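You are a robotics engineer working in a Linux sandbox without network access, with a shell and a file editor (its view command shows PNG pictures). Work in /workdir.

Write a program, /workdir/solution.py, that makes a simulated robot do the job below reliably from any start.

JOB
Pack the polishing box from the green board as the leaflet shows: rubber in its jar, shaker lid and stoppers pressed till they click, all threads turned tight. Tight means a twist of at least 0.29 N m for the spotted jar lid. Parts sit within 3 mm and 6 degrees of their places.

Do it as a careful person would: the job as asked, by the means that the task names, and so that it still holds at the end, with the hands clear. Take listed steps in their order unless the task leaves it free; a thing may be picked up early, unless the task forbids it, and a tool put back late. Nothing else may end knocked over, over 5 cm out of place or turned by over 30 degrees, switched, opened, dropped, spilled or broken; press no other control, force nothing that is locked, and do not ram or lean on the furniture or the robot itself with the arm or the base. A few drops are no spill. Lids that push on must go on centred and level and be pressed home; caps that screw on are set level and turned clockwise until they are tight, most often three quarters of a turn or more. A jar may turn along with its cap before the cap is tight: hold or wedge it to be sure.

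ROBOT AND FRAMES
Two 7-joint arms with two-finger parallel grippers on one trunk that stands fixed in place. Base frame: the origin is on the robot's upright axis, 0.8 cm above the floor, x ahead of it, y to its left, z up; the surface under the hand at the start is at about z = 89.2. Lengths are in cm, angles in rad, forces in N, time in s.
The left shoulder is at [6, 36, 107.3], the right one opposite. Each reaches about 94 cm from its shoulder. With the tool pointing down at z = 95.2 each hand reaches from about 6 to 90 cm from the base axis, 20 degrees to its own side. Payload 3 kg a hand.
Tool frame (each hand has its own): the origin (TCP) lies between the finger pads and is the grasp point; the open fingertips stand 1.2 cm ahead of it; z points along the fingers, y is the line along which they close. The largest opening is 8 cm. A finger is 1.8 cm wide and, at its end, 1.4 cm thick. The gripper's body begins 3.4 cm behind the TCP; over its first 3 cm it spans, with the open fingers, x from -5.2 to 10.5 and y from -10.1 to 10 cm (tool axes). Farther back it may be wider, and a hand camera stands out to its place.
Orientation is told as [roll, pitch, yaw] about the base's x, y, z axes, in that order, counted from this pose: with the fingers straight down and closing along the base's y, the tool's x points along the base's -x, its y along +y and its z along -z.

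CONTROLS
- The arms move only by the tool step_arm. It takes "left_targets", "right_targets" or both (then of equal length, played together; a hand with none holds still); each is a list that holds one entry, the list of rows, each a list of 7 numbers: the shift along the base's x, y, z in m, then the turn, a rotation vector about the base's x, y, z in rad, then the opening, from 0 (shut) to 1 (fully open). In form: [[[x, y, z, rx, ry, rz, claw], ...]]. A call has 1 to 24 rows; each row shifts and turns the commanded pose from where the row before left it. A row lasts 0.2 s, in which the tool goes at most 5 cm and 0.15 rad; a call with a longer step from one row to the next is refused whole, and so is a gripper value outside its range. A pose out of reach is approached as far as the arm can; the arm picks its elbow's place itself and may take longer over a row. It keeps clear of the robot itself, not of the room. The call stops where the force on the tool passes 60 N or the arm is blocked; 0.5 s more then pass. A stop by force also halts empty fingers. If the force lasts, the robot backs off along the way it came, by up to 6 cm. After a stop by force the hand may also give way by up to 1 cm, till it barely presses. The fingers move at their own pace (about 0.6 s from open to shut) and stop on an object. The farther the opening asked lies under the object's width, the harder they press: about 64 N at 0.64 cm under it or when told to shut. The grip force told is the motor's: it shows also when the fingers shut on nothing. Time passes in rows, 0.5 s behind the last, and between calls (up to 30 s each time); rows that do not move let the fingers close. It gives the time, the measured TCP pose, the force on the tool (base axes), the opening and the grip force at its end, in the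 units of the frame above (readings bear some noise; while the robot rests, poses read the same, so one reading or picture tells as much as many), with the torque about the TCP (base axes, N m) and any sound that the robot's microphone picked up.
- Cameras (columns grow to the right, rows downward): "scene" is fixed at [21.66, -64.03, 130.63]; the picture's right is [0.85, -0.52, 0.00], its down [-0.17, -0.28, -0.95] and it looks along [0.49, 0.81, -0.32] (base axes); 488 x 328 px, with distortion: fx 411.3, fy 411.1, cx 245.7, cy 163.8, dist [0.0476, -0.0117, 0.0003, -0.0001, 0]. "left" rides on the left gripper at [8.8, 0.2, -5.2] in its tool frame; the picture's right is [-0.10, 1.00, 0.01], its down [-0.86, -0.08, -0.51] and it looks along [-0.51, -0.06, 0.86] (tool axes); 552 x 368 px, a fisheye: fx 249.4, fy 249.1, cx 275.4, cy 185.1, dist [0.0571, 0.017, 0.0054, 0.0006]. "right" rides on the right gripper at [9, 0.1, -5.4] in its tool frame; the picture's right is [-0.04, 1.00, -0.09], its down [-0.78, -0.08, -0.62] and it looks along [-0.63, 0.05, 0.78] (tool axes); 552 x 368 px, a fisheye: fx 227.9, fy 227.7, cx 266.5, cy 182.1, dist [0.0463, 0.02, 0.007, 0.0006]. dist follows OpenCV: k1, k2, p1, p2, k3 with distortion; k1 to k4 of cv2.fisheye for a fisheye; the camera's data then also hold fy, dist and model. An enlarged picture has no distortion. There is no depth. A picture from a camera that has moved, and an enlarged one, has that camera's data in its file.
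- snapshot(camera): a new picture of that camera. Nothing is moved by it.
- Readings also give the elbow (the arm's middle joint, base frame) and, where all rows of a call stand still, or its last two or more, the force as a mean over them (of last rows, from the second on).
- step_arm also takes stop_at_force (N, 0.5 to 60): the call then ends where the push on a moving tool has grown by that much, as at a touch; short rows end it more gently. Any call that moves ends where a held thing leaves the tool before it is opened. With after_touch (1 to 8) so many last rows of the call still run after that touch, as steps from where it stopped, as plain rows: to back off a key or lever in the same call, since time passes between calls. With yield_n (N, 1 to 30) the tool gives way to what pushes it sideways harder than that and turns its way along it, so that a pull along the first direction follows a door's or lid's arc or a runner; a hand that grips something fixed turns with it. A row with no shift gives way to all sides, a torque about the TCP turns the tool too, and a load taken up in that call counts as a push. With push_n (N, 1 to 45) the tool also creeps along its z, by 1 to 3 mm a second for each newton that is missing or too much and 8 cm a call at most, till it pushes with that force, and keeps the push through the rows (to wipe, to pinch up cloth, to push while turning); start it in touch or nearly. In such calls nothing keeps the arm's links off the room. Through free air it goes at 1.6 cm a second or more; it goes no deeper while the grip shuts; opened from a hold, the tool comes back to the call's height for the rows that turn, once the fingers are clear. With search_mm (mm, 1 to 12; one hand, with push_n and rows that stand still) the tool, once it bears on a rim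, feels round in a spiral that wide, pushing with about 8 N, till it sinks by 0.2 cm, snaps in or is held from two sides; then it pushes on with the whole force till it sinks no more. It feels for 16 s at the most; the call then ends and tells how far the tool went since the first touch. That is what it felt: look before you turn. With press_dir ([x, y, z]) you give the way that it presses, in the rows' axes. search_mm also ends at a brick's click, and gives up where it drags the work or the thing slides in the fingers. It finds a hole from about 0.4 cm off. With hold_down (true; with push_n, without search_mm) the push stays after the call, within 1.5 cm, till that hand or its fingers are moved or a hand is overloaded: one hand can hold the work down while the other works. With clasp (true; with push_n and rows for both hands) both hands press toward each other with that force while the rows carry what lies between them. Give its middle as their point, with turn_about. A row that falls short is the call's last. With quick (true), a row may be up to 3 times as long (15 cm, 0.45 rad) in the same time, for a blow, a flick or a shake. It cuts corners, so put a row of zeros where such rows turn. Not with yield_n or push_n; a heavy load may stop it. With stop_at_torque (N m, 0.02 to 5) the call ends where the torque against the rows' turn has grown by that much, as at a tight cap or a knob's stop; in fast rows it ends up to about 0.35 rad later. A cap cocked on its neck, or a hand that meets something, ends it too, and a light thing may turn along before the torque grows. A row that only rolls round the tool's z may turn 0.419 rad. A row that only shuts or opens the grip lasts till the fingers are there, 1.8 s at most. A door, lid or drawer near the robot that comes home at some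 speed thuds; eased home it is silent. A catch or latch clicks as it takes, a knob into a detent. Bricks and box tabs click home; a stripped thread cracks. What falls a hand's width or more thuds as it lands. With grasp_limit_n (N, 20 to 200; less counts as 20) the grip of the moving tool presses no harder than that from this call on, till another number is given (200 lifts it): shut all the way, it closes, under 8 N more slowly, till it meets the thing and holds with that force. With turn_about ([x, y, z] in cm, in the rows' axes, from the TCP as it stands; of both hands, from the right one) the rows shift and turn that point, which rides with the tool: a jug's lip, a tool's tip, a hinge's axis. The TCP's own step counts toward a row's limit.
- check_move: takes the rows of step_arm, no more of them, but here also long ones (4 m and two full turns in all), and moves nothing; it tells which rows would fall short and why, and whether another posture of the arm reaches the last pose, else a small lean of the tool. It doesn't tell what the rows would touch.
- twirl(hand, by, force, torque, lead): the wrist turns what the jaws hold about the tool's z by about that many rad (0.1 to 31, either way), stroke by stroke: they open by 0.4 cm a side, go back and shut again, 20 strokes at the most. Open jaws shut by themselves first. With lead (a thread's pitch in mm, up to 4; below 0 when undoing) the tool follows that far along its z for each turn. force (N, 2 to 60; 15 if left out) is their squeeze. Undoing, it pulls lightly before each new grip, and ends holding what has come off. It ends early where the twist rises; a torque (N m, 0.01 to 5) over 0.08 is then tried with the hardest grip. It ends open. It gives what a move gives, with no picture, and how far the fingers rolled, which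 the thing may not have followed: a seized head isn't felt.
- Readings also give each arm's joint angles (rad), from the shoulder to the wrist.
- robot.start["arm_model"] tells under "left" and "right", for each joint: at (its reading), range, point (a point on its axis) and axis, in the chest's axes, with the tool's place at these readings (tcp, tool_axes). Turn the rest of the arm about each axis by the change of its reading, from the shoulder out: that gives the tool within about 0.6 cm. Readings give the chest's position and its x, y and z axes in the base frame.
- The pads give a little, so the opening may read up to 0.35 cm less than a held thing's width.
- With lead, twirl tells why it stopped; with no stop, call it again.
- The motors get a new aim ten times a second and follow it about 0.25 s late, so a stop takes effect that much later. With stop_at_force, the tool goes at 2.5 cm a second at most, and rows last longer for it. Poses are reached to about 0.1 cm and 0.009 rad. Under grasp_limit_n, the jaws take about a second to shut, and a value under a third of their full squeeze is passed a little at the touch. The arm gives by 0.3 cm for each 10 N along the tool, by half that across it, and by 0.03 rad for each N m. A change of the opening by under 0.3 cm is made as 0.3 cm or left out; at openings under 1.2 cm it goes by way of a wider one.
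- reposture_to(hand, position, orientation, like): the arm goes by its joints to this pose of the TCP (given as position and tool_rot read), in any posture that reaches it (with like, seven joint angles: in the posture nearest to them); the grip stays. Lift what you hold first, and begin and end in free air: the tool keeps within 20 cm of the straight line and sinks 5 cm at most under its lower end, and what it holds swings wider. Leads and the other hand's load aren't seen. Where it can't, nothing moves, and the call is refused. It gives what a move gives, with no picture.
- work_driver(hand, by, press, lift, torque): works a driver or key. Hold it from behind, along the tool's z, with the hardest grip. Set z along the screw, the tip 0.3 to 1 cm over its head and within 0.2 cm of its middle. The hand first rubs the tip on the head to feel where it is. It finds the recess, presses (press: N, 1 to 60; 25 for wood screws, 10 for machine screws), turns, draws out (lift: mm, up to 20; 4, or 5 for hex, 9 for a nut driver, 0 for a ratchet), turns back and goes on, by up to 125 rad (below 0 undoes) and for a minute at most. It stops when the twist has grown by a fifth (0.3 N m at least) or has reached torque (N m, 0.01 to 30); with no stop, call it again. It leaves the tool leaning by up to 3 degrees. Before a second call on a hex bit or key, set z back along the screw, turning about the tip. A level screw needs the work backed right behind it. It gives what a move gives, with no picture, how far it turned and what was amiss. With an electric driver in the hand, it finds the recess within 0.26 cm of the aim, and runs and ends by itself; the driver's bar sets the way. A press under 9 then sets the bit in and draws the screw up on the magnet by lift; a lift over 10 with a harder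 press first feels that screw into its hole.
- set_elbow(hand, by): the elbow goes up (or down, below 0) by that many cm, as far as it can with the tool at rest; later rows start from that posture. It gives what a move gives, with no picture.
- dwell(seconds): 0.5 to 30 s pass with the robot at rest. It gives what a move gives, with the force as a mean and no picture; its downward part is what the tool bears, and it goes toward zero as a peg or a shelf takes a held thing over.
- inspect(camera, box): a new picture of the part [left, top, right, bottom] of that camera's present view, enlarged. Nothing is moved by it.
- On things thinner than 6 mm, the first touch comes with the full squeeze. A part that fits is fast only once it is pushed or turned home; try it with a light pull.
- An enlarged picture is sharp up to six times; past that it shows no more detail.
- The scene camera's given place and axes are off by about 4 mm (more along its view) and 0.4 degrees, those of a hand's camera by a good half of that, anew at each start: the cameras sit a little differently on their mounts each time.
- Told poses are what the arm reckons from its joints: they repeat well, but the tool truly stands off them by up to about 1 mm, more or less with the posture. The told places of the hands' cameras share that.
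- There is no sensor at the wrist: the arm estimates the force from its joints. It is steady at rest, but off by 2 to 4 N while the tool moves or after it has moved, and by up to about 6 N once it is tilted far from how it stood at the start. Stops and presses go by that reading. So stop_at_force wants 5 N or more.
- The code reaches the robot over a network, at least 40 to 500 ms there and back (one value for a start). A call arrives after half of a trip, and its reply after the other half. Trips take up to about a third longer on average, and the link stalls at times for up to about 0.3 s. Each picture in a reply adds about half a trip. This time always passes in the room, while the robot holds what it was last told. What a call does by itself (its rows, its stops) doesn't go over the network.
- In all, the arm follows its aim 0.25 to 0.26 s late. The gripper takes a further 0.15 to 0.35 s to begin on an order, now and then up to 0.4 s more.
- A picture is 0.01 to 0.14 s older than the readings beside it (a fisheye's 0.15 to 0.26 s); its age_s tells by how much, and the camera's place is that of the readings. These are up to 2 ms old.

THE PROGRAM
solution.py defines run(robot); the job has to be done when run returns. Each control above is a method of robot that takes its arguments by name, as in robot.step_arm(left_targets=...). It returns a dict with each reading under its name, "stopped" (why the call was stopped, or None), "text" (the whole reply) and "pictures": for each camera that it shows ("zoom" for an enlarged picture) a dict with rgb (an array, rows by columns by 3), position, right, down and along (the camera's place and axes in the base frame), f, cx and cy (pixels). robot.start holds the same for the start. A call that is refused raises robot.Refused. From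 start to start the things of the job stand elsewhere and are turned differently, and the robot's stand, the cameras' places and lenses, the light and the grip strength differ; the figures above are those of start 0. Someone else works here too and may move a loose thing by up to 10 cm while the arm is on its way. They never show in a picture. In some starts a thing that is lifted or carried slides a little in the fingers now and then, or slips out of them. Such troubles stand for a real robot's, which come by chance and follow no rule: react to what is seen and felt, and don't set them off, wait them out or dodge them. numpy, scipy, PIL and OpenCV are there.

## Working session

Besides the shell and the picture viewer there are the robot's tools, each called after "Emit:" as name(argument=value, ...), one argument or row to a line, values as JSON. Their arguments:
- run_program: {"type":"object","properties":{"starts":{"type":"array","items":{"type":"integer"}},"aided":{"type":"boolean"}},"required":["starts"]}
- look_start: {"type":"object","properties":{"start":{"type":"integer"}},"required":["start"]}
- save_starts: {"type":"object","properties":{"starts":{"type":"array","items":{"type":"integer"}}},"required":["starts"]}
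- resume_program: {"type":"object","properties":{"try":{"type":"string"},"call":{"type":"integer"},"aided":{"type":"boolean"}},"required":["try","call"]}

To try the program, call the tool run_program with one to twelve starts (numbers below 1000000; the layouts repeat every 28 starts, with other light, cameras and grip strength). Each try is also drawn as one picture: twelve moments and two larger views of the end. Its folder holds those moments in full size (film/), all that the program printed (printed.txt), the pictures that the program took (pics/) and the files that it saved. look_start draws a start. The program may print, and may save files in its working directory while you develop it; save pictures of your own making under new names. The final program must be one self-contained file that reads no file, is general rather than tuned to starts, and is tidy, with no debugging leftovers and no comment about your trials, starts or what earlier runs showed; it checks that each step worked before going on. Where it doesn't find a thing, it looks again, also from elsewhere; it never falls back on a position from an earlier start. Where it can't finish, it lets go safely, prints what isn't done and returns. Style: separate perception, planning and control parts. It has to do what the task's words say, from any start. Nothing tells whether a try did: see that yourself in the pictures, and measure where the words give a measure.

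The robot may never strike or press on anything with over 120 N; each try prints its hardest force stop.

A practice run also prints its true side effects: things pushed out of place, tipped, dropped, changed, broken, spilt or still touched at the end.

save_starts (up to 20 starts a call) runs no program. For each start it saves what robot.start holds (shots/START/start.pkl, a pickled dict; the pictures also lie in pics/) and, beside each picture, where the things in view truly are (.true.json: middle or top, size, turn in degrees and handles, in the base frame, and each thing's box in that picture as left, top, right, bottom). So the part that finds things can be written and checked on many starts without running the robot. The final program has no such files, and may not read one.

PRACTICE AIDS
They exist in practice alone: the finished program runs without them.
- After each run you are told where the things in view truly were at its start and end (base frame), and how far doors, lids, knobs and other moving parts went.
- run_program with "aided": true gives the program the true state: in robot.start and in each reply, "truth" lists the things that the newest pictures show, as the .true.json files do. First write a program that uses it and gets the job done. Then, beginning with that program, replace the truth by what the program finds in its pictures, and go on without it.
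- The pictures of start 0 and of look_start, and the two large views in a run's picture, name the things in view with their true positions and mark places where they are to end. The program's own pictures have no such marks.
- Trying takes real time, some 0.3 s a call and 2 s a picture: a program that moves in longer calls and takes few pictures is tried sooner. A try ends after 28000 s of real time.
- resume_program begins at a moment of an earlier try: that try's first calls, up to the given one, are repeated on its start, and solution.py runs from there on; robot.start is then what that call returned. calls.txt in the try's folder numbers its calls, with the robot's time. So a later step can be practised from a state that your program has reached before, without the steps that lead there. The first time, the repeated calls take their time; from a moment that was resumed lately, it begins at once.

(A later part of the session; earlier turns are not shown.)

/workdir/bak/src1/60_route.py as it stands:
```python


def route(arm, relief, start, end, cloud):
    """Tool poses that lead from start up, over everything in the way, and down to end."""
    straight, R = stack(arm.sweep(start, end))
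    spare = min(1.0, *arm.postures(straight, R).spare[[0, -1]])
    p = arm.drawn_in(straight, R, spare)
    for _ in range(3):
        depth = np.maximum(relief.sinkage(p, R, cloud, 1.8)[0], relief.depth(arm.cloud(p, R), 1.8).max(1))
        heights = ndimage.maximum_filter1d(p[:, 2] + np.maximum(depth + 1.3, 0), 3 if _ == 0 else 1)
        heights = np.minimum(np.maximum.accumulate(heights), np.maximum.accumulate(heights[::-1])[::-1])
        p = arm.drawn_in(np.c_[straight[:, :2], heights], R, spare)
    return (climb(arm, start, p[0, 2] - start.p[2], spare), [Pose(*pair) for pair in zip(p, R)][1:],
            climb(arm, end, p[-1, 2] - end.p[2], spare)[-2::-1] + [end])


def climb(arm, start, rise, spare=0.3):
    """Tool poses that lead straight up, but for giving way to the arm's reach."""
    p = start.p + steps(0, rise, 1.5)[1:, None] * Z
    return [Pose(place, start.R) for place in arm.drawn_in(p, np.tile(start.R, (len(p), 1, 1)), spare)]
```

```bash
cd /workdir && cat src/60_route.py src/70_hand.py src/72_lookout.py src/74_handler.py
```

```text
def route(arm, relief, start, end, cloud):
    """Tool poses that lead from start up, then over everything in the way, then down to end."""
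    straight, R = stack(arm.sweep(start, end))
    spare = min(1.0, *arm.postures(straight, R).spare[[0, -1]].clip(0))
    p = arm.drawn_in(straight, R, spare)
    for spread in (3, 1, 1):
        depth = np.maximum(relief.sinkage(p, R, cloud, 2.0)[0], relief.depth(arm.cloud(p, R), 2.0).max(1))
        heights = ndimage.maximum_filter1d(p[:, 2] + np.maximum(depth + 1.3, 0), spread)
        heights = np.minimum(np.maximum.accumulate(heights), np.maximum.accumulate(heights[::-1])[::-1])
        p = arm.drawn_in(np.c_[straight[:, :2], heights], R, spare)
    return (climb(arm, start, p[0, 2] - start.p[2]), [Pose(*pair) for pair in zip(p, R)][1:],
            climb(arm, end, p[-1, 2] - end.p[2])[-2::-1] + [end])


def climb(arm, start, rise):
    """Tool poses that lead straight up, but for giving way to the arm's reach."""
    p = start.p + steps(0, rise, 2.0)[1:, None] * Z
    spare = arm.postures(*stack([start])).spare.clip(0, 0.5)
    return [Pose(place, start.R) for place in arm.drawn_in(p, np.tile(start.R, (len(p), 1, 1)), spare)]


def widest_opening(relief, tool, least, more):
    """The opening, up to more above the least, that leaves the most room on both sides of the fingers."""
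    openings = steps(least, min(least + more, WIDEST), 0.1)
    margins = np.array([0.125, 0.25, 0.5, 1.0])
    free = relief.finger_sinkage(*stack([tool] * len(openings)), openings, *margins) < -0.05
    return openings[np.minimum((free * margins[:, None]).max(0) * 1.5, (openings - least) / 2 + LEAST_ROOM).argmax()]


GAZE = unit([-0.38, 0, 0.92])
ATTITUDES = np.array([tool_axes(lean * level(heading), spin)
                      for lean, heading in [(0, 0.0), *grid((0.25, 0.5, 0.75), np.arange(12) * np.pi / 6)]
                      for spin in np.arange(18) * np.pi / 9])


def viewpoints(arm, mount, relief, target, distance, sight, like, insist):
    """Tool poses from which the hand's camera looks at the target about along sight, best first.

    insist tells how much it counts that the tool's axes stay like the given ones.
    """
    p = target - ATTITUDES @ (distance * GAZE + mount.p)
    postures = arm.postures(p, ATTITUDES)
    cost = postures.cost + 5 * angle_between(ATTITUDES @ GAZE, sight) + insist * angle_between(ATTITUDES[:, :, 0], like[:, 0])
    best = np.array([i for i in cost.argsort() if np.isfinite(cost[i]) and postures.spare[i] > 1][:120], int)
    return [Pose(p[i], ATTITUDES[i]) for i in best[relief.room(arm, p[best], ATTITUDES[best], 0.0) > 0.9]]

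# ======================================================================================
# Control
# ======================================================================================

class Setback(Exception):
    """A step did not go as planned; the caller looks again and retries."""


class Hand:
    """Drives one arm and its camera."""

    def __init__(self, robot, readings, name):
        self.robot, self.readings, self.name = robot, readings, name
        self.model = ArmModel(robot.start["arm_model"][name], np.array(readings["chest position"]))
        self.lens = View(robot.start["pictures"][name])
        self.mount = self.pose.inverse() * self.lens.told
        self.lens_offset = Pose()
        self.aim, self.opening = self.pose, min(self.width, WIDEST)
        self.home = Pose(self.model.shoulder + [32, 16 * self.model.side, 15], DOWN)
        self.clicks = 0

    def reading(self, key):
        return np.array(self.readings[f"{self.name}_{key}"], float)

    @property
    def pose(self):
        return Pose(self.reading("position"), Rotation.from_euler("xyz", self.reading("tool_rot")).as_matrix() @ DOWN)

    @property
    def width(self):
        return float(self.reading("grip_width"))

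    @property
    def cloud(self):
        return np.vstack([BODY_CLOUD, cloud_of(finger_boxes(self.width) + finger_boxes(self.opening), 1.0)])

    def rows(self, poses):
        """The rows that lead from the commanded pose through these poses."""
        return [[*((b.p - a.p) / 100).tolist(), *rotvec_of(b.R @ a.R.T).tolist(), float(self.opening / WIDEST)]
                for a, b in zip([self.aim] + poses, poses)]

    def reaches(self, *legs):
        """Whether the arm can go along these runs of poses from where it is."""
        legs = [leg for leg in legs if leg]
        poses = [pose for leg in legs for pose in leg[::-int(np.ceil(len(leg) / (24 // len(legs))))][::-1]]
        try:
            reply = self.robot.check_move(**{f"{self.name}_targets": [self.rows(poses)]})
        except self.robot.Refused:
            return False
        return "every row is in reach" in reply["text"]

    def send(self, poses, **options):
        """Plays up to 24 poses, one a row; tells whether they ran through."""
        reply = self.robot.step_arm(**{f"{self.name}_targets": [self.rows(poses)]}, **options)
        self.readings.update(reply)
        self.clicks += bool(re.search(r"(sound|heard|microphone)[^\n]*click", reply["text"]))
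        self.aim = self.pose if reply["stopped"] or "push_n" in options else poses[-1]
        unloaded = norm(self.reading("ft_force")) < 8
        if unloaded and not self.aim.is_near(self.pose, 0.35, 0.03):
            self.aim = self.pose
        return not reply["stopped"] and ("out of reach" not in reply["text"] or poses[-1].is_near(self.pose, 0.6, 0.06))

    def follow(self, poses, stride=4.0, rest=0, **options):
        """Goes through the poses, by at most stride cm a row, then rests for so many rows."""
        fine = []
        for a, b in zip([self.aim] + poses, poses):
            count = max(norm(b.p - a.p) / stride, norm(rotvec_of(b.R @ a.R.T)) / 0.148, 1)
            fine += [a.toward(b, t) for t in steps(0, 1, 1 / count)[1:]]
        fine += fine[-1:] * rest
        return all(self.send(fine[i:i + 24], **options) for i in range(0, len(fine), 24))

    def go(self, poses, stride=4.0, rest=0):
        """Goes through free air."""
        if not self.follow(poses, stride, rest):
            raise Setback(f"the {self.name} arm stopped on its way")

    def settle(self, target, within=0.03):
        """Trims the commanded pose till the measured one lies on the target."""
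        for _ in range(4):
            if self.pose.is_near(target, within, 0.008):
                return
            self.go([self.aim.turned(target.R @ self.pose.R.T).shifted(target.p - self.pose.p)], 0.5, 1)

    def feel(self, shift, *contacts):
        """Goes by this shift unless it touches something, slowly where that is likely; tells how much is left."""
        way, length, start, marks = unit(shift), norm(shift), self.pose, [0.0]
        while marks[-1] < length:
            marks.append(min(marks[-1] + (0.12 if any(-0.7 < marks[-1] - at < 0.35 for at in contacts) else 0.4), length))
        self.follow([self.aim.shifted(mark * way) for mark in marks[1:]], stop_at_force=TOUCH)
        return length - (self.pose.p - start.p) @ way

    def push(self, force, rows=4, **options):
        """Pushes straight down."""
        return self.send([self.aim] * rows, push_n=force, press_dir=[0, 0, -1], **options)

    def open(self, opening):
        self.opening = min(opening, WIDEST)
        self.send([self.aim] * 2)

    def grip(self, force):
        self.opening = 0.0
        self.send([self.aim] * 3, grasp_limit_n=force)

    def picture(self, target, radius):
        """An enlarged picture of the ball round the target."""
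        camera = self.pose * self.mount
        centre, distance = self.lens.project(target, camera), norm(target - camera.p)
        half = max(self.lens.focal[0] * np.arctan(radius / distance), 46)
        centre = centre.clip(half / 2, self.lens.size - half / 2)
        low, high = np.maximum(centre - half, 0), np.minimum(centre + half, self.lens.size)
        reply = self.robot.inspect(camera=self.name, box=[int(v) for v in (*low, *high)])
        view = View(reply["pictures"]["zoom"], self.name, None, self.width, distance)
        view.tool, view.pose = view.told * self.mount.inverse(), view.told * self.lens_offset
        return view

    def wide_picture(self):
        return View(self.robot.snapshot(camera=self.name)["pictures"][self.name], self.name, self.pose, self.width)


class Body:
    """Both arms: one works while the other waits aside."""

    def __init__(self, robot, scene):
        self.scene, readings = scene, dict(robot.start)
        self.hands = {name: Hand(robot, readings, name) for name in HANDS}
        self.arms = {name: hand.model for name, hand in self.hands.items()}

    def airspace(self):
        """The relief that an empty hand keeps above: higher than any part, wherever that may be."""
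        return Relief(self.scene, floor=CRUISE)

    def way(self, hand, end):
        return route(hand.model, self.airspace(), hand.aim, end, hand.cloud)

    def rise(self, hand):
        hand.follow(self.way(hand, hand.aim)[0], 2.0)

    def park(self, hand):
        if not hand.pose.is_near(hand.home, 2, 0.2):
            hand.go(sum(self.way(hand, hand.home), []))

    def choose(self, name):
        """Gives this hand the table to itself."""
        for other in set(HANDS) - {name}:
            self.park(self.hands[other])
        return self.hands[name]

    def nearest(self, point):
        return min(HANDS, key=lambda name: norm(point - self.arms[name].shoulder))

    def look(self, hand, target, radius, distance, sight, like=None):
        """Goes to where the hand sees the target about along sight, and takes a picture."""
        hand.opening, insist = 0.0, 0.25 if like is None else 2.0
        like = hand.aim.R if like is None else like
        for pose in viewpoints(hand.model, hand.mount, self.airspace(), target, distance, sight, like, insist)[:30:2]:
            legs = self.way(hand, pose)
            if hand.reaches(*legs):
                hand.go(sum(legs, []), rest=2)
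                return hand.picture(target, radius)
        raise Setback(f"the {hand.name} hand finds no place to look from")


class Lookout:
    """Carries the cameras about and keeps the scene up to date."""

    OUTSKIRTS = [(-26, 2), (26, -2), (0, -16), (36, -20), (-36, -16), (38, 18), (-34, 20), (0, 4)]

    def __init__(self, body, scene):
        self.body, self.scene = body, scene

    def survey(self, pictures):
        """Finds the box, how the cameras sit, the leaflet, the parts and what else stands about."""
        scene, areas = self.scene, []
        first = self.spot_box([View(picture) for picture in pictures.values()])
        self.feel_deck(first)
        for name in sorted(HANDS, key=lambda name: name != first.name):
            hand = self.body.choose(name)
            views = [self.view_box(hand, *angle) for angle in ((1.1, 33), (-0.2, 26), (-1.5, 30), (-2.8, 34))]
            hand.lens_offset, scene.box = calibrate(views, scene.box)
            areas.append(self.view_area(scene.box.apply([-26 * hand.model.side, 2 * hand.model.side, 0]), name))
        views = sum(areas, [])
        scene.leaflet = find_leaflet(views, scene.leaflet) or scene.leaflet
        doubtful = []
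        for part in scene.parts:
            score, pose = Finder(scene, part, views).search()
            part.pose = pose if score > FAINT else None
            doubtful += [part] * bool(score < SURE)
        for part in doubtful:
            self.locate(part)
        scene.clutter = np.vstack([find_clutter(scene, views) for views in areas])

    def spot_box(self, wide):
        """Finds the box roughly, from other places too if need be; gives the hand that saw it."""
        for name, across in ((None, 0), ("right", -10), ("left", 10), ("right", -40), ("left", 40)):
            if name:
                hand = self.body.choose(name)
                hand.go(sum(self.body.way(hand, Pose([50, across, 130], DOWN)), []), rest=2)
                wide.append(hand.wide_picture())
            guess = find_baize(wide, BOARD_HEIGHT)
            if guess:
                self.scene.place_box(guess)
                hand = self.body.choose(self.body.nearest(guess.p))
                box = find_box(self.view_box(hand, -0.2, 33), guess)
                if box:
                    self.scene.place_box(box)
                    return hand
        raise Setback("the box was not found")

    def feel_deck(self, hand):
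        """Finds the box's height by touching its deck."""
        box = self.scene.box
        spot = box.apply([-2 * hand.model.side, 0, DECK + TIP + 2])
        hand.go(sum(self.body.way(hand, Pose(spot, tool_axes(0 * Z, heading_of(spot - hand.model.shoulder)))), []), rest=1)
        if hand.feel(-4 * Z, 1.2, 2, 2.8) < 0.3:
            raise Setback("the deck of the box was not felt")
        self.scene.place_box(Pose([*box.p[:2], hand.pose.p[2] - TIP - DECK], box.R))

    def view_box(self, hand, spin, distance):
        middle = self.scene.box.apply(DECK * Z)
        heading = heading_of(middle - hand.model.shoulder)
        axes = tool_axes(-0.15 * level(heading + np.pi / 2), heading + hand.model.side * spin)
        return self.body.look(hand, middle, 14, distance, axes @ GAZE, axes)

    def view_area(self, middle, name=None, radius=23, distance=42):
        """Three views of an area from different directions."""
        hand = self.body.choose(name or self.body.nearest(middle))
        sights = np.array([[0, 0, -1], [0.42, 0.25, -1], [-0.2, 0.5, -1]]) * [hand.model.side, 1, 1]
        return [self.body.look(hand, middle, radius, distance, self.scene.box.R @ sight) for sight in sights]

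    def examine(self, part, place):
        """Looks for the part closely at this place; tells whether it is there."""
        score, pose = Finder(self.scene, part, self.view_area(place, None, 13, 30)).search()
        part.pose = pose if score > LIKELY else None
        return part.pose is not None

    def locate(self, part):
        """Finds the part anew: where it was last, round there, then all over the table."""
        last = [] if part.pose is None else [np.r_[part.pose.p[:2], self.scene.ground(part.pose.p[None]) + 1]]
        if any(self.examine(part, place) for place in last):
            return
        for middle in last + [self.scene.box.apply([*place, 0]) for place in self.OUTSKIRTS]:
            score, pose = Finder(self.scene, part, self.view_area(middle)).search()
            if score > FAINT and self.examine(part, pose.p):
                return
        raise Setback(f"the {part.kind.name} was not found")


class Shifted(Setback):
    """The part lies otherwise than was planned for; the scene already tells how."""


class Carry:
    """Carries out one move: takes the part, brings it to its seat and lets go."""

    def __init__(self, body, scene, move):
        self.body, self.scene, self.move, self.part = body, scene, move, move.part
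        self.hand = body.choose(move.reaches[0].hand)
        self.relief = Relief(scene, self.part)
        self.held = None

    def is_possible(self):
        """Whether the arm itself agrees that it gets to the pick and on to the place."""
        hand, (pick, place) = self.hand, (reach.tool for reach in self.move.reaches[:2])
        up, across, down = self.body.way(hand, pick)
        lift, over, lower = route(hand.model, self.relief, pick, place, self.laden(self.move.grasp.tool.inverse()))
        return hand.reaches(up + across, down[-2:] + lift[-1:], over, lower)

    def laden(self, held):
        return np.vstack([self.hand.cloud, held.apply(self.part.kind.shape.skin[::15])])

    def run(self):
        self.take()
        try:
            self.bring(self.move.seat, self.move.reaches[1].tool)
        except Setback:
            if self.holds():
                self.set_aside()
            raise

    def holds(self):
        return self.hand.opening == 0 and abs(self.hand.width - self.move.grasp.width) < 0.45

    def take(self):
        hand, part, reach = self.hand, self.part, self.move.reaches[0]
        planned, back = part.pose, retreat_of(reach.tool)
        height = planned.apply(part.kind.shape.skin)[:, 2].max() + 2.4 - reach.tool.p[2]
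        hand.opening = widest_opening(self.relief, reach.tool, reach.opening, 2.4)
        up, across, down = self.body.way(hand, reach.tool.shifted(height * back))
        views = []
        for poses, radius in ((up + across, 12), (down, 7)):
            hand.go(poses, rest=2)
            views.append(hand.picture(planned.p, radius))
            score, pose = Finder(self.scene, part, views).refine(planned)
            if min(score, 1.5 * Finder(self.scene, part, views[-1:]).match(pose)) < FAINT or not pose.is_near(planned, 1.5, np.pi):
                raise Setback(f"the {part.kind.name} is not where it was")
        part.pose = Pose(pose.p, part.kind.shape.aligned(pose.R, planned.R))
        tool = part.pose * planned.inverse() * reach.tool
        if not part.pose.is_near(planned, 0.5, 0.15) or self.relief.room(hand.model, *stack([tool]), hand.opening)[0] < 0:
            raise Shifted(f"the {part.kind.name} has shifted")
        hand.settle(tool.shifted(height * back), 0.05)
        shift = tool.p - hand.pose.p
        if hand.feel(shift, 1.1, norm(shift)) > 0.3:
            raise Setback(f"the fingers did not get round the {part.kind.name}")
        self.held = squared(part.kind.shape, hand.pose.inverse() * part.pose, self.move.grasp)
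        hand.grip(part.kind.squeeze)
        if not self.holds():
            self.release()
            raise Setback(f"the {part.kind.name} was missed")

    def regard(self, target, radius):
        """Measures how the part lies between the pads, in a picture that also shows the target."""
        if not self.holds():
            raise Setback(f"the {self.part.kind.name} slipped out")
        view = self.hand.picture(target, radius)
        self.held = Finder(self.scene, self.part, [view]).in_hand(self.held)
        return view

    def haul(self, poses, stride=2.5):
        try:
            self.hand.go(poses, stride, 2)
        finally:
            self.part.pose = self.hand.pose * self.held

    def tool_for(self, pose, like):
        """The tool pose, turned about as like is, that puts the held part at this pose."""
        return Pose(pose.p, self.part.kind.shape.aligned(pose.R, like.R @ self.held.R)) * self.held.inverse()

    def bring(self, seat, place):
        """Lifts the part, carries it over the seat, lowers it in and lets go."""
        hand, above = self.hand, (seat.depth + 0.9) * Z
        self.haul(route(hand.model, self.relief, hand.aim, place, self.laden(self.held))[0], 1.0)
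        self.regard(self.part.pose.p, 6)
        _, across, down = route(hand.model, self.relief, hand.aim, self.tool_for(seat.pose, place).shifted(above + 1.5 * Z), self.laden(self.held))
        self.haul(across + down)
        for attempt in range(3):
            place = self.aim(seat, above)
            if self.lower(seat, place):
                self.part.pose = seat.pose
                return self.release()
            self.haul([hand.aim.shifted((place.p[2] - hand.pose.p[2] + 0.5) * Z + above)], 0.5)
        raise Setback(f"the {self.part.kind.name} did not go into its place")

    def aim(self, seat, above):
        """Brings the part to hover over the seat, as one picture shows both; gives the tool's pose at the seat."""
        hand = self.hand
        for _ in range(4):
            view = self.regard(self.part.pose.p - 0.4 * self.part.kind.shape.height * Z, 8)
            place = self.tool_for(sighted_place(self.scene, seat, view), hand.pose)
            if not place.is_near(hand.pose, np.inf, 0.35):
                raise Setback(f"the {self.part.kind.name} has turned in the fingers")
            steady = place.shifted(above).is_near(hand.pose, 0.2, 0.04)
            hand.settle(place.shifted(above))
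            self.part.pose = hand.pose * self.held
            if steady:
                break
        return place

    def lower(self, seat, place):
        """Lowers the part by feel, searching round where it catches; tells whether it got deep enough."""
        hand = self.hand
        stop = self.relief.finger_sinkage(*stack([place]), hand.width + 2 * GAP, 0.25)[0, 0] + 0.15
        goal = place.p[2] + (np.clip(stop, 0, seat.short) if seat.short > 1 else -0.3)
        for _ in range(3):
            left = hand.pose.p[2] - place.p[2]
            hand.feel((goal - hand.pose.p[2]) * Z, left - seat.depth, left - seat.short)
            if hand.pose.p[2] - place.p[2] > seat.short + 0.25 and seat.depth:
                hand.push(12, search_mm=4)
            if hand.pose.p[2] - place.p[2] < seat.short + (0.25 if seat.depth else 0.5):
                return True
        return False

    def release(self):
        hand = self.hand
        hand.open(widest_opening(self.relief, hand.pose, min(hand.width + 2 * GAP, WIDEST), 1.4))
        hand.follow([hand.aim.shifted(2 * retreat_of(hand.aim))], 0.7)
        self.body.rise(hand)

    def set_aside(self):
        """Puts the held part down wherever that can be done, or else back where it was."""
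        hand = self.hand
        planner = Planner(self.scene, {hand.name: hand.model}, self.part, [Grasp(self.held.inverse(), hand.width, 0)])
        pick = self.move.reaches[0].tool
        self.bring(*planner.unloading(hand.name) or (Seat(pick * self.held, short=1.0), pick))
```

```bash
cd /workdir; cat tools/build.py tools/data.py tools/truth.py tools/ed.py tools/show.py; ls exp runs | head -80
```

```text
import sys,glob
s=''.join(open(f).read() for f in sorted(glob.glob('/workdir/src/*.py')))
open('/workdir/tools/sol.py','w').write(s)
if len(sys.argv)>1 and sys.argv[1]=='lib': sys.exit()
for f in sys.argv[1:]: s+='\n'+open(f).read()
open('/workdir/solution.py','w').write(s.rstrip()+'\n')
compile(s,'solution.py','exec')
import sys,pickle,glob,re
sys.path.insert(0,'/workdir/tools')
from sol import *
from show import sheet
RUNS={int(re.search(r'start(\d+)',d)[1]):d for d in sorted(glob.glob('/workdir/runs/01[234]_start*'))}
def mkview(d):
    v=View(d,d['hand'],Pose(*d['tool']),d['opening']); v.tag=d['tag']; return v
def truths(S):
    T={}
    for s in S:
        for t in s['truth']: T[(t['name'],tuple(np.round(t['centre']) if 'stopper' in t['name'] else ()))]=t
    return list(T.values())
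def load(s):
    S=pickle.load(open(RUNS[s]+'/shots.pkl','rb')); T=truths(S); V=[mkview(d) for d in S]
    try: cal,box=pickle.load(open(RUNS[s]+'/cal.pkl','rb'))
    except FileNotFoundError:
        b=[t for t in T if 'box' in t['name']][0]
        z=np.mean([t['centre'][2]-h for t in T for n,h in (('box',2.5),('board',.7),('stick',.65)) if n in t['name']])
        box=Pose([*b['centre'][:2],z],turn(np.radians(b['yaw'])*Z)); cal={}
        for h in HANDS: cal[h],box=calibrate([v for v in V if v.tag=='box' and v.hand==h],box)
        pickle.dump((cal,box),open(RUNS[s]+'/cal.pkl','wb'))
    for v in V: v.pose=v.told*cal[v.hand]
    return V,box,T
def ortho(v,box,x0,x1,y0,y1,z,res):
    xs,ys=np.arange(x0,x1,res),np.arange(y1,y0,-res)
    P=np.stack([*np.meshgrid(xs,ys),np.full((len(ys),len(xs)),z)],-1)
    return sample(v.rgb,v.project(box.apply(P)))
NAMES={'stone polish bottle':'polish','stone spirit bottle':'spirit','stone oil bottle':'oil','small rubber jar':'jar','small polishing rubber':'rubber','pumice shaker':'shaker','short polish brush':'brush','shellac stick':'stick','small cork block':'block','cork stopper':'stopper','spotted jar lid':'jar lid','shaker lid':'shaker lid'}
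import json,glob
def load(s):
    out={}
    for c in ('scene','right','left'):
        for t in json.load(open(f'/workdir/shots/{s}/pics/000_{c}.true.json'))['things']:
            out[(t['name'],tuple(t['centre']))]=t
    return sorted(out.values(),key=lambda t:t['name'])
def sub(path,*pairs):
    path='/workdir/'+path; s=open(path).read()
    for a,b in zip(pairs[::2],pairs[1::2]):
        assert s.count(a)==1,(path,s.count(a),a)
        s=s.replace(a,b)
    open(path,'w').write(s)
def between(path,a,b,new):
    path='/workdir/'+path; s=open(path).read(); i=s.index(a); j=s.index(b,i+1) if b else len(s)
    open(path,'w').write(s[:i]+new+s[j:])
import sys,pickle,numpy as np
from PIL import Image
def sheet(ims,cols,out='/workdir/pics/a.png',scale=1):
    ims=[Image.fromarray(np.ascontiguousarray(i)) for i in ims]
    ims=[i.resize((int(i.width*scale),int(i.height*scale)),Image.LANCZOS) for i in ims]
    w=max(i.width for i in ims);h=max(i.height for i in ims)
    M=Image.new('RGB',(w*cols,h*((len(ims)+cols-1)//cols)))
    for k,i in enumerate(ims): M.paste(i,(w*(k%cols),h*(k//cols)))
    M.save(out)
if __name__=='__main__':
    S=pickle.load(open(sys.argv[1]+'/shots.pkl','rb'))
    sheet([s['rgb'] for s in S if s['tag'] in sys.argv[2].split(',')],3)
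exp:
base.py
cal0.pkl
clut.py
col.pkl
col.py
dbg.py
det.py
e1.py
h1.py
m1.py
m2.py
m3.py
m4.py
pdbg.py
planx.py
survey.py
t1.py

runs:
003_start0
004_start0
006_start0
007_start0
008_start24
009_start24
010_start24
011_start24
012_start12
012_start4
013_start1
013_start10
013_start14
013_start16
013_start18
013_start2
013_start21
013_start26
013_start28
013_start3
013_start7
013_start9
014_start11
014_start13
014_start15
014_start17
014_start19
014_start5
014_start6
014_start8
015_start15
016_start15
```

```bash
cd /workdir && cat exp/e6.py 2>/dev/null | head -80; ls runs/016*; sed -n 1,5p runs/016*/calls.txt; cat exp/planx.py
```

```text
calls.txt
film
film.png
h.pkl
pics
printed.txt
solution.py
1 0.2 s check_move
2 0.4 s check_move
3 0.6 s check_move
4 0.8 s check_move
5 1.1 s check_move
import sys,time; sys.path.insert(0,'tools')
from data import *
cv2.setNumThreads(1)
st=pickle.load(open('shots/0/start.pkl','rb')); ARMS={h:ArmModel(st['arm_model'][h],np.array(st['chest position'])) for h in HANDS}
def scene(s,clut=True):
    cal,box=pickle.load(open(RUNS[s]+'/cal.pkl','rb')); sc=Scene(); sc.box=box; sc.leaflet=box*Pose([0,23.7,12.05])
    for p,d in zip(sc.parts,pickle.load(open(RUNS[s]+'/det.pkl','rb'))): p.pose=Pose(*d) if d else None
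    if sc.parts[3].pose and sc.parts[3].pose.axis[2]<0: sc.parts[3].pose.R=sc.parts[3].pose.R@DOWN
    if clut: sc.clutter,sc.leaflet=pickle.load(open(RUNS[s]+'/clut.pkl','rb'))
    return sc
ln=lambda P:int(np.degrees(angle_between(P.axis,-Z))+.5)*(1 if P.R[2,0]>=0 else -1)
def one(s):
    sc=scene(s); out=f'{s}:'; t0=time.time()
    for step in itertools.chain(*STEPS):
        p=[p for p in sc.parts if p.kind is step.kind and not p.packed][0]; seat=Seat(sc.box*step.place,step.depth,step.short); o=''; hard=False
        for k in range(6):
            if p.pose is None: break
            m=next(Planner(sc,ARMS,p).plan(seat),None)
            if m is None: o+=' NONE'; hard=True; break
            o+=f' {m.part.kind.name[:4]+">" if m.part is not p else ""}{m.reaches[0].hand[0]}{ln(m.reaches[0].tool)},{ln(m.reaches[1].tool)}:{m.cost:.1f}'; m.part.pose=Finder(sc,m.part,[]).laid_flat(m.seat.pose); hard|=m.cost>4.5+seat.short or k>0
            if m.seat is seat: break
        if hard or ALL: out+=' |'+step.kind.name.replace(' bottle','').replace('spotted ','').replace('shellac ','').replace('cork ','')+o
        p.pose=seat.pose; p.packed=True
    return out+f' {time.time()-t0:.0f}s'
ALL=len(sys.argv)>1
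if __name__=='__main__':
    t0=time.time(); print({p.kind.name:len(p.kind.grasps) for p in Scene().parts},time.time()-t0)
    from multiprocessing import Pool
    with Pool(2) as P:
        for o in P.imap(one,[int(a) for a in sys.argv[1:]] or sorted(RUNS)): print(o,flush=True)
```

```bash
cd /workdir && cat exp/base.py | head -70; cat exp/m3.py | tail -40; tail -30 runs/010_start24/printed.txt | cut -c1-260
```

```text
import numpy as np, cv2, time, pickle
from scipy.spatial.transform import Rotation as Rot
DOWN=np.diag([-1.,1,-1])
def unit(v): v=np.asarray(v,float); return v/np.linalg.norm(v)
def rotv(v): return Rot.from_rotvec(v).as_matrix()
def yawR(a): return rotv([0,0,a])@DOWN
class Rb:
    def __init__(s,robot):
        s.r=robot; s.last=robot.start; s.open={h:min(1,robot.start[h+'_grip_width']/8) for h in('left','right')}
        s.mount={}; s.lens={}; s.shots=[]
        for h in ('left','right'):
            p=robot.start.get('pictures',{}).get(h) or robot.snapshot(camera=h)['pictures'][h]
            P,R=s.pose(h); A=np.array([p['right'],p['down'],p['along']]).T
            s.mount[h]=(R.T@(p['position']-P),R.T@A); s.lens[h]=p
        s.truth={}
    def pose(s,h): return np.array(s.last[h+'_position']),Rot.from_euler('xyz',s.last[h+'_tool_rot']).as_matrix()@DOWN
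    def rows(s,h,P,R,o,step=4,turn=.14):
        P0,R0=s.pose(h); P=P0 if P is None else np.array(P,float); R=R0 if R is None else R
        w=Rot.from_matrix(R@R0.T).as_rotvec(); d=P-P0
        n=int(max(1,np.ceil(np.linalg.norm(d)/step),np.ceil(np.linalg.norm(w)/turn)))
        return [[*map(float,d/n/100),*map(float,w/n),o]]*n
    def move(s,h,P=None,R=None,o=None,step=4,turn=.14,still=0,**k):
        if o is not None: s.open[h]=o/8
        rows=s.rows(h,P,R,s.open[h],step,turn)+[[0]*6+[s.open[h]]]*still
        for i in range(0,len(rows),24):
            s.last=s.r.step_arm(**{h+'_targets':[rows[i:i+24]]},**k)
            if s.last['stopped']: break
        return s.last
    def pix(s,h,X):
        P,R=s.pose(h); c,A=s.mount[h]; p=s.lens[h]
        q=(np.atleast_2d(X)-(P+R@c))@(R@A)
        r=np.hypot(q[:,0],q[:,1]); th=np.arctan2(r,q[:,2]); k=p['dist']
        d=th*(1+k[0]*th**2+k[1]*th**4+k[2]*th**6+k[3]*th**8)
        return np.c_[p['cx']+p['f']*d*q[:,0]/r, p['cy']+p['fy']*d*q[:,1]/r]
    def zoom(s,h,X,rad,tag=''):
        P,R=s.pose(h); c,A=s.mount[h]
        u,v=s.pix(h,X)[0]; w=s.lens[h]['f']*np.arctan(rad/np.linalg.norm(X-(P+R@c)))
        box=[max(0,int(u-w)),max(0,int(v-w)),min(552,int(u+w)),min(368,int(v+w))]
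        r=s.r.inspect(camera=h,box=box); p=r['pictures']['zoom']; p.update(hand=h,box=box,tag=tag,tool=(P,R),truth=r.get('truth'))
        s.shots.append(p); return p
    def snap(s,h,tag=''):
        r=s.r.snapshot(camera=h); p=r['pictures'][h]; p.update(hand=h,tag=tag,tool=s.pose(h) if h!='scene' else None,truth=r.get('truth')); s.shots.append(p); return p
    def cam_to(s,h,C,R,**k):
        return s.move(h,np.array(C)-R@s.mount[h][0],R,**k)
    def save(s): pickle.dump(s.shots,open('shots.pkl','wb'))
def pitch(a,y=0): return rotv([0,0,y])@rotv([0,-a,0])@DOWN
exec(open('/workdir/exp/m2.py').read().split("if __name__=='__main__':\n")[0])
xb,D=pickle.load(open('/workdir/exp/cal0.pkl','rb'))
def side(i,foot,axis,R,Hh,ppc):
    p=S[i]; d=D[p['hand']]; e=cam(p,d).p-foot; x=unit(np.cross(axis,e)); F=Pose(foot,np.c_[x,axis,np.cross(x,axis)])
    xs=np.arange(-R,R,1/ppc); ys=np.arange(Hh,-.5,-1/ppc); o=ortho(p,F,xs,ys,d)
    o=np.ascontiguousarray((255*(o/255.)**.6).astype(np.uint8)[...,::-1])
    for gx in np.arange(-int(R),R,.5):
        for gy in np.arange(0,Hh,.5):
            c=(int(round((gx+R)*ppc)),int(round((Hh-gy)*ppc))); big=gx%1==0 and gy%1==0
            cv2.circle(o,c,2 if big else 1,(0,255,0),-1)
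            if big and gx==0: cv2.putText(o,str(int(gy)),c,0,.4,(0,255,255))
    return np.pad(o,((0,1000-len(o)),(0,4),(0,0)))
A=np.array
a=[side(9,A([67.9,-2.6,90.4]),Z,2.2,10.4,90),side(9,A([74.8,-4.9,90.4]),Z,2.8,10.4,90),side(21,A([65.4,44.1,90.4]),Z,1.4,12.6,75),
 side(18,A([68.9,51,89.2]),Z,3.3,7.4,75),side(19,A([77,48.2,89.2]),Z,2.3,6,75),side(20,A([69.9,34.2,90.4]),Z,2.2,5,90)]
s=side(7,A([51.1,2.3,89.2]),Z,1.4,2.6,120); a[3][620:,:s.shape[1]]=s[:380]
s=side(14,A([65.4,44.1,97.4]),Z,1.4,6,75); a[5][500:,:s.shape[1]]=s[:500]
cv2.imwrite('/workdir/pics/a.png',np.hstack(a))
```

```bash
cd /workdir && cat exp/m4.py | tail -30; tail -32 runs/011_start24/printed.txt | cut -c1-200; cat exp/survey.py | head -30
```

```text
exec(open('/workdir/exp/m2.py').read().split("if __name__=='__main__':\n")[0])
S=pickle.load(open('/workdir/runs/007_start0/shots.pkl','rb'))
def side(i,k,x0,x1,z0,z1,ppc,g):
    p=S[i]; T=Pose(*p['tool']); F=T*Pose(R=np.c_[X,Z,-Y] if k==0 else np.c_[Y,Z,X])
    o=ortho(p,F,np.arange(x0,x1,1/ppc),np.arange(z0,z1,1/ppc)); o=np.ascontiguousarray((255*(o/255.)**.7).astype(np.uint8)[...,::-1])
    for gx in np.arange(x0,x1,g):
        for gy in np.arange(z0,z1,g):
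            c=(int(round((gx-x0)*ppc)),int(round((gy-z0)*ppc))); cv2.circle(o,c,2 if gx==0 or gy==0 else 1,(0,200,0),-1)
            if gx==0 and gy%2==0: cv2.putText(o,str(int(gy)),c,0,.4,(0,0,255))
    return np.pad(o,((0,660-len(o)),(0,4),(0,0)))
a=[side(0,0,-12,14,-26,4,22,2),side(2,1,-14,14,-26,4,22,2),side(7,0,-8,14,-26,4,22,2),side(3,1,0,7,-6,2,40,1)]
s=side(1,0,-4,3,-6,2,40,1); a[3][330:]=s[:330]
cv2.imwrite('/workdir/pics/a.png',np.hstack(a))
import pickle,time
def dump(v): return dict(rgb=v.rgb,position=v.told.p,right=v.told.R[:,0],down=v.told.R[:,1],along=v.told.R[:,2],f=v.focal[0],cx=v.centre[0],cy=v.centre[1],hand=v.hand,tool=(v.tool.p,v.tool.R),opening=v.opening,pose=(v.pose.p,v.pose.R))
LEANS=[np.zeros(3)]+[t*level(a) for t in (.25,.5,.75) for a in np.arange(12)*np.pi/6]
AX=np.array([tool_axes(l,s) for l in LEANS for s in np.arange(18)*np.pi/9])
def goview(h,target,dist,sight,spin=None):
    s=AX@unit([-.38,0,.92]); p=target-dist*s-AX@h.mount.p
    c=h.model.postures(p,AX).cost+5*angle_between(s,sight)+np.where(p[:,2]<111,99,0)
    want=h.pose.R[:,0] if spin is None else tool_axes(np.zeros(3),spin)[:,0]
    c+=(.25 if spin is None else 2)*angle_between(AX[:,:,0],want)
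    for i in np.argsort(c)[:8]:
        path=h.model.sweep(h.aim,Pose(p[i],AX[i]))[1:]
        if h.reaches(path): h.follow(path,rest=2); return True
        print('unreach',h.name,p[i].round(),file=LOG)
def run(robot):
    global LOG
    LOG=open('log.txt','w',buffering=1); t0=time.time()
    rd=dict(robot.start); H={n:Hand(robot,rd,n) for n in HANDS}
    box=find_baize([View(p) for p in robot.start['pictures'].values()],91); S=[]
    def shot(h,P,r,tag):
        v=h.picture(P,r); d=dump(v); d.update(tag=tag,truth=robot.check_move(left_targets=[[[0]*6+[1]]])['truth']); S.append(d)
        w=dict(robot.snapshot(camera=h.name)['pictures'][h.name]); w.update(tag='wide',hand=h.name,tool=(h.pose.p,h.pose.R),opening=h.width,truth=d['truth']); S.append(w)
        return v
    def park(h):
        h.follow(h.model.sweep(h.aim,Pose([38,h.model.side*52,122],DOWN))[1:])
    park(H['left']); first=True
    for n in ('right','left'):
        h=H[n]; sd=h.model.side; h.opening=0; C=box.apply(DECK*Z); az=heading_of(C-h.model.shoulder); V=[]
        for sp,d in ((1.1,33),(-.2,26),(-1.5,30),(-2.8,34)):
            spin=az+sd*sp
            goview(h,C,d,tool_axes(-.15*level(az+np.pi/2),spin)@unit([-.38,0,.92]),spin); V.append(shot(h,C,14,'box'))
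```

```bash
cd /workdir && sed -n '/^def run/,$p' runs/010_start24/solution.py | head -60; ls runs/010_start24 runs/011_start24 runs/009_start24; tail -40 runs/010_start24/log.txt | cut -c1-200
```

```text
def run(robot):
    b=Ex(robot); A=np.array; h='left'; Z=A([0,0,1.]); b.open[h]=0
    b.move(h,o=7,still=2)
    P=b.c('jar lid')+.4*Z
    b.move(h,P,pitch(0,-1.2)); b.move(h,P,pitch(0,.8)); b.st(h,'back','jar lid','rubber jar')
    b.move(h,o=0,still=2,grasp_limit_n=200); b.st(h,'grip','jar lid','rubber jar')
    for f in (3,3,10,10,20,20,30,30,38,38,45,45,45):
        b.last=robot.step_arm(left_targets=[[[0,0,0,0,0,0,0]]*3+[[0,0,0,0,0,-.04,0]]*6],push_n=f,stop_at_torque=.8); b.st(h,f'turn {f}','jar lid','rubber jar')
        if b.last['stopped']: break
    b.zoom(h,b.pose(h)[0]-2*Z,5,'lid')
    b.leave(h,7.5,'polishing box')
    b.save()
runs/009_start24:
calls.txt
film
film.png
log.txt
pics
printed.txt
shots.pkl
solution.py

runs/010_start24:
calls.txt
film
film.png
log.txt
pics
printed.txt
shots.pkl
solution.py

runs/011_start24:
calls.txt
film
film.png
log.txt
pics
printed.txt
shots.pkl
solution.py
back 94.8 [63.37, 8.97, 99.77] [0.004, 0.002, 0.794] F [-0.3, 1.4, -0.6] M [-0.09, -0.12, 0.07] w 7.03 0.1 {} | [63.4, 8.9, 99.4] -176.0 0 | [63.4, 8.9, 96.4] 138.0 0 
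grip 96.2 [63.37, 8.97, 99.77] [0.004, 0.002, 0.794] F [-0.3, 1.5, -0.6] M [-0.08, -0.12, 0.09] w 5.54 49.0 {} | [63.4, 9.0, 99.4] -176.0 0 | [63.4, 9.0, 96.4] 138.0 0 
turn 3 98.6 [63.38, 8.89, 99.75] [0.003, 0.002, 0.56] F [-1.6, 1.6, 3.0] M [-0.05, 0.06, -0.01] w 5.54 49.1 {} | [63.4, 8.9, 99.4] 171.0 0 | [63.4, 8.9, 96.4] 125.0 0 
turn 3 101.0 [63.4, 8.94, 99.75] [0.002, 0.0, 0.32] F [-0.8, -1.4, 5.3] M [0.18, 0.02, 0.01] w 5.54 48.8 {} | [63.4, 8.9, 99.4] 157.0 0 | [63.4, 8.9, 96.4] 111.0 0 
turn 10 103.3 [63.43, 8.9, 99.75] [0.002, 0.0, 0.082] F [-2.5, 1.1, 10.5] M [0.08, -0.01, 0.09] w 5.54 48.8 {} | [63.4, 8.9, 99.4] 144.0 0 | [63.4, 8.9, 96.4] 97.0 0 
turn 10 105.7 [63.38, 8.91, 99.75] [0.002, -0.002, -0.164] F [-1.9, -1.3, 10.5] M [0.16, 0.1, 0.08] w 5.54 48.8 {} | [63.4, 8.9, 99.4] 129.0 0 | [63.4, 8.9, 96.4] 83.0 0 
turn 20 108.1 [63.48, 8.84, 99.75] [0.002, -0.005, -0.4] F [-2.2, -0.2, 19.3] M [0.11, 0.25, 0.11] w 5.54 48.5 {} | [63.5, 8.8, 99.4] 116.0 0 | [63.5, 8.8, 96.4] 70.0 0 
turn 20 110.5 [63.47, 8.83, 99.75] [0.004, -0.007, -0.644] F [-2.5, 0.3, 21.6] M [-0.11, 0.09, 0.18] w 5.54 48.4 {} | [63.5, 8.8, 99.4] 102.0 0 | [63.5, 8.8, 96.4] 56.0 0 
turn 30 112.9 [63.5, 8.83, 99.74] [0.004, -0.01, -0.878] F [-3.2, 3.2, 30.8] M [-0.18, 0.14, 0.21] w 5.54 48.9 {} | [63.5, 8.8, 99.4] 89.0 0 | [63.5, 8.8, 96.3] 49.0 0 
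turn 30 115.3 [63.53, 8.88, 99.74] [0.003, -0.01, -1.112] F [-3.6, 2.7, 30.2] M [0.06, 0.25, 0.17] w 5.54 48.8 {} | [63.5, 8.9, 99.4] 75.0 0 | [63.5, 8.9, 96.3] 38.0 0 
turn 38 117.8 [63.53, 8.86, 99.73] [0.007, -0.011, -1.356] F [-4.7, 3.2, 39.1] M [0.0, 0.46, 0.28] w 5.54 48.9 {} | [63.5, 8.9, 99.4] 61.0 0 | [63.5, 8.9, 96.3] 30.0 0 
turn 38 120.2 [63.53, 8.84, 99.73] [0.007, -0.009, -1.592] F [-5.2, 4.5, 38.6] M [-0.06, 0.36, 0.25] w 5.54 49.0 {} | [63.5, 8.8, 99.4] 48.0 0 | [63.5, 8.8, 96.3] 16.0 0 
turn 45 122.6 [63.6, 8.87, 99.73] [0.008, -0.007, -1.831] F [-6.9, 5.3, 45.0] M [0.04, 0.38, 0.41] w 5.54 49.1 {} | [63.6, 8.9, 99.4] 34.0 0 | [63.6, 8.9, 96.3] 3.0 0 
turn 45 125.2 [63.55, 8.83, 99.73] [0.009, -0.003, -2.072] F [-7.7, 3.9, 46.5] M [0.21, 0.35, 0.39] w 5.54 48.7 {} | [63.5, 8.8, 99.4] 20.0 0 | [63.5, 8.8, 96.3] -11.0 0 
turn 45 127.7 [63.6, 8.86, 99.73] [0.008, 0.002, -2.311] F [-7.2, 5.9, 45.8] M [-0.03, 0.44, 0.39] w 5.54 49.8 {} | [63.6, 8.9, 99.4] 7.0 0 | [63.6, 8.9, 96.3] -25.0 0 
left 131.6 [63.35, 9.04, 109.52] [0.005, 0.002, -2.322] F [-1.1, 0.8, -0.9] M [-0.01, -0.2, -0.05] w 7.53 0.1 {} | [66.0, 1.2, 93.3] -100.0 0 
```

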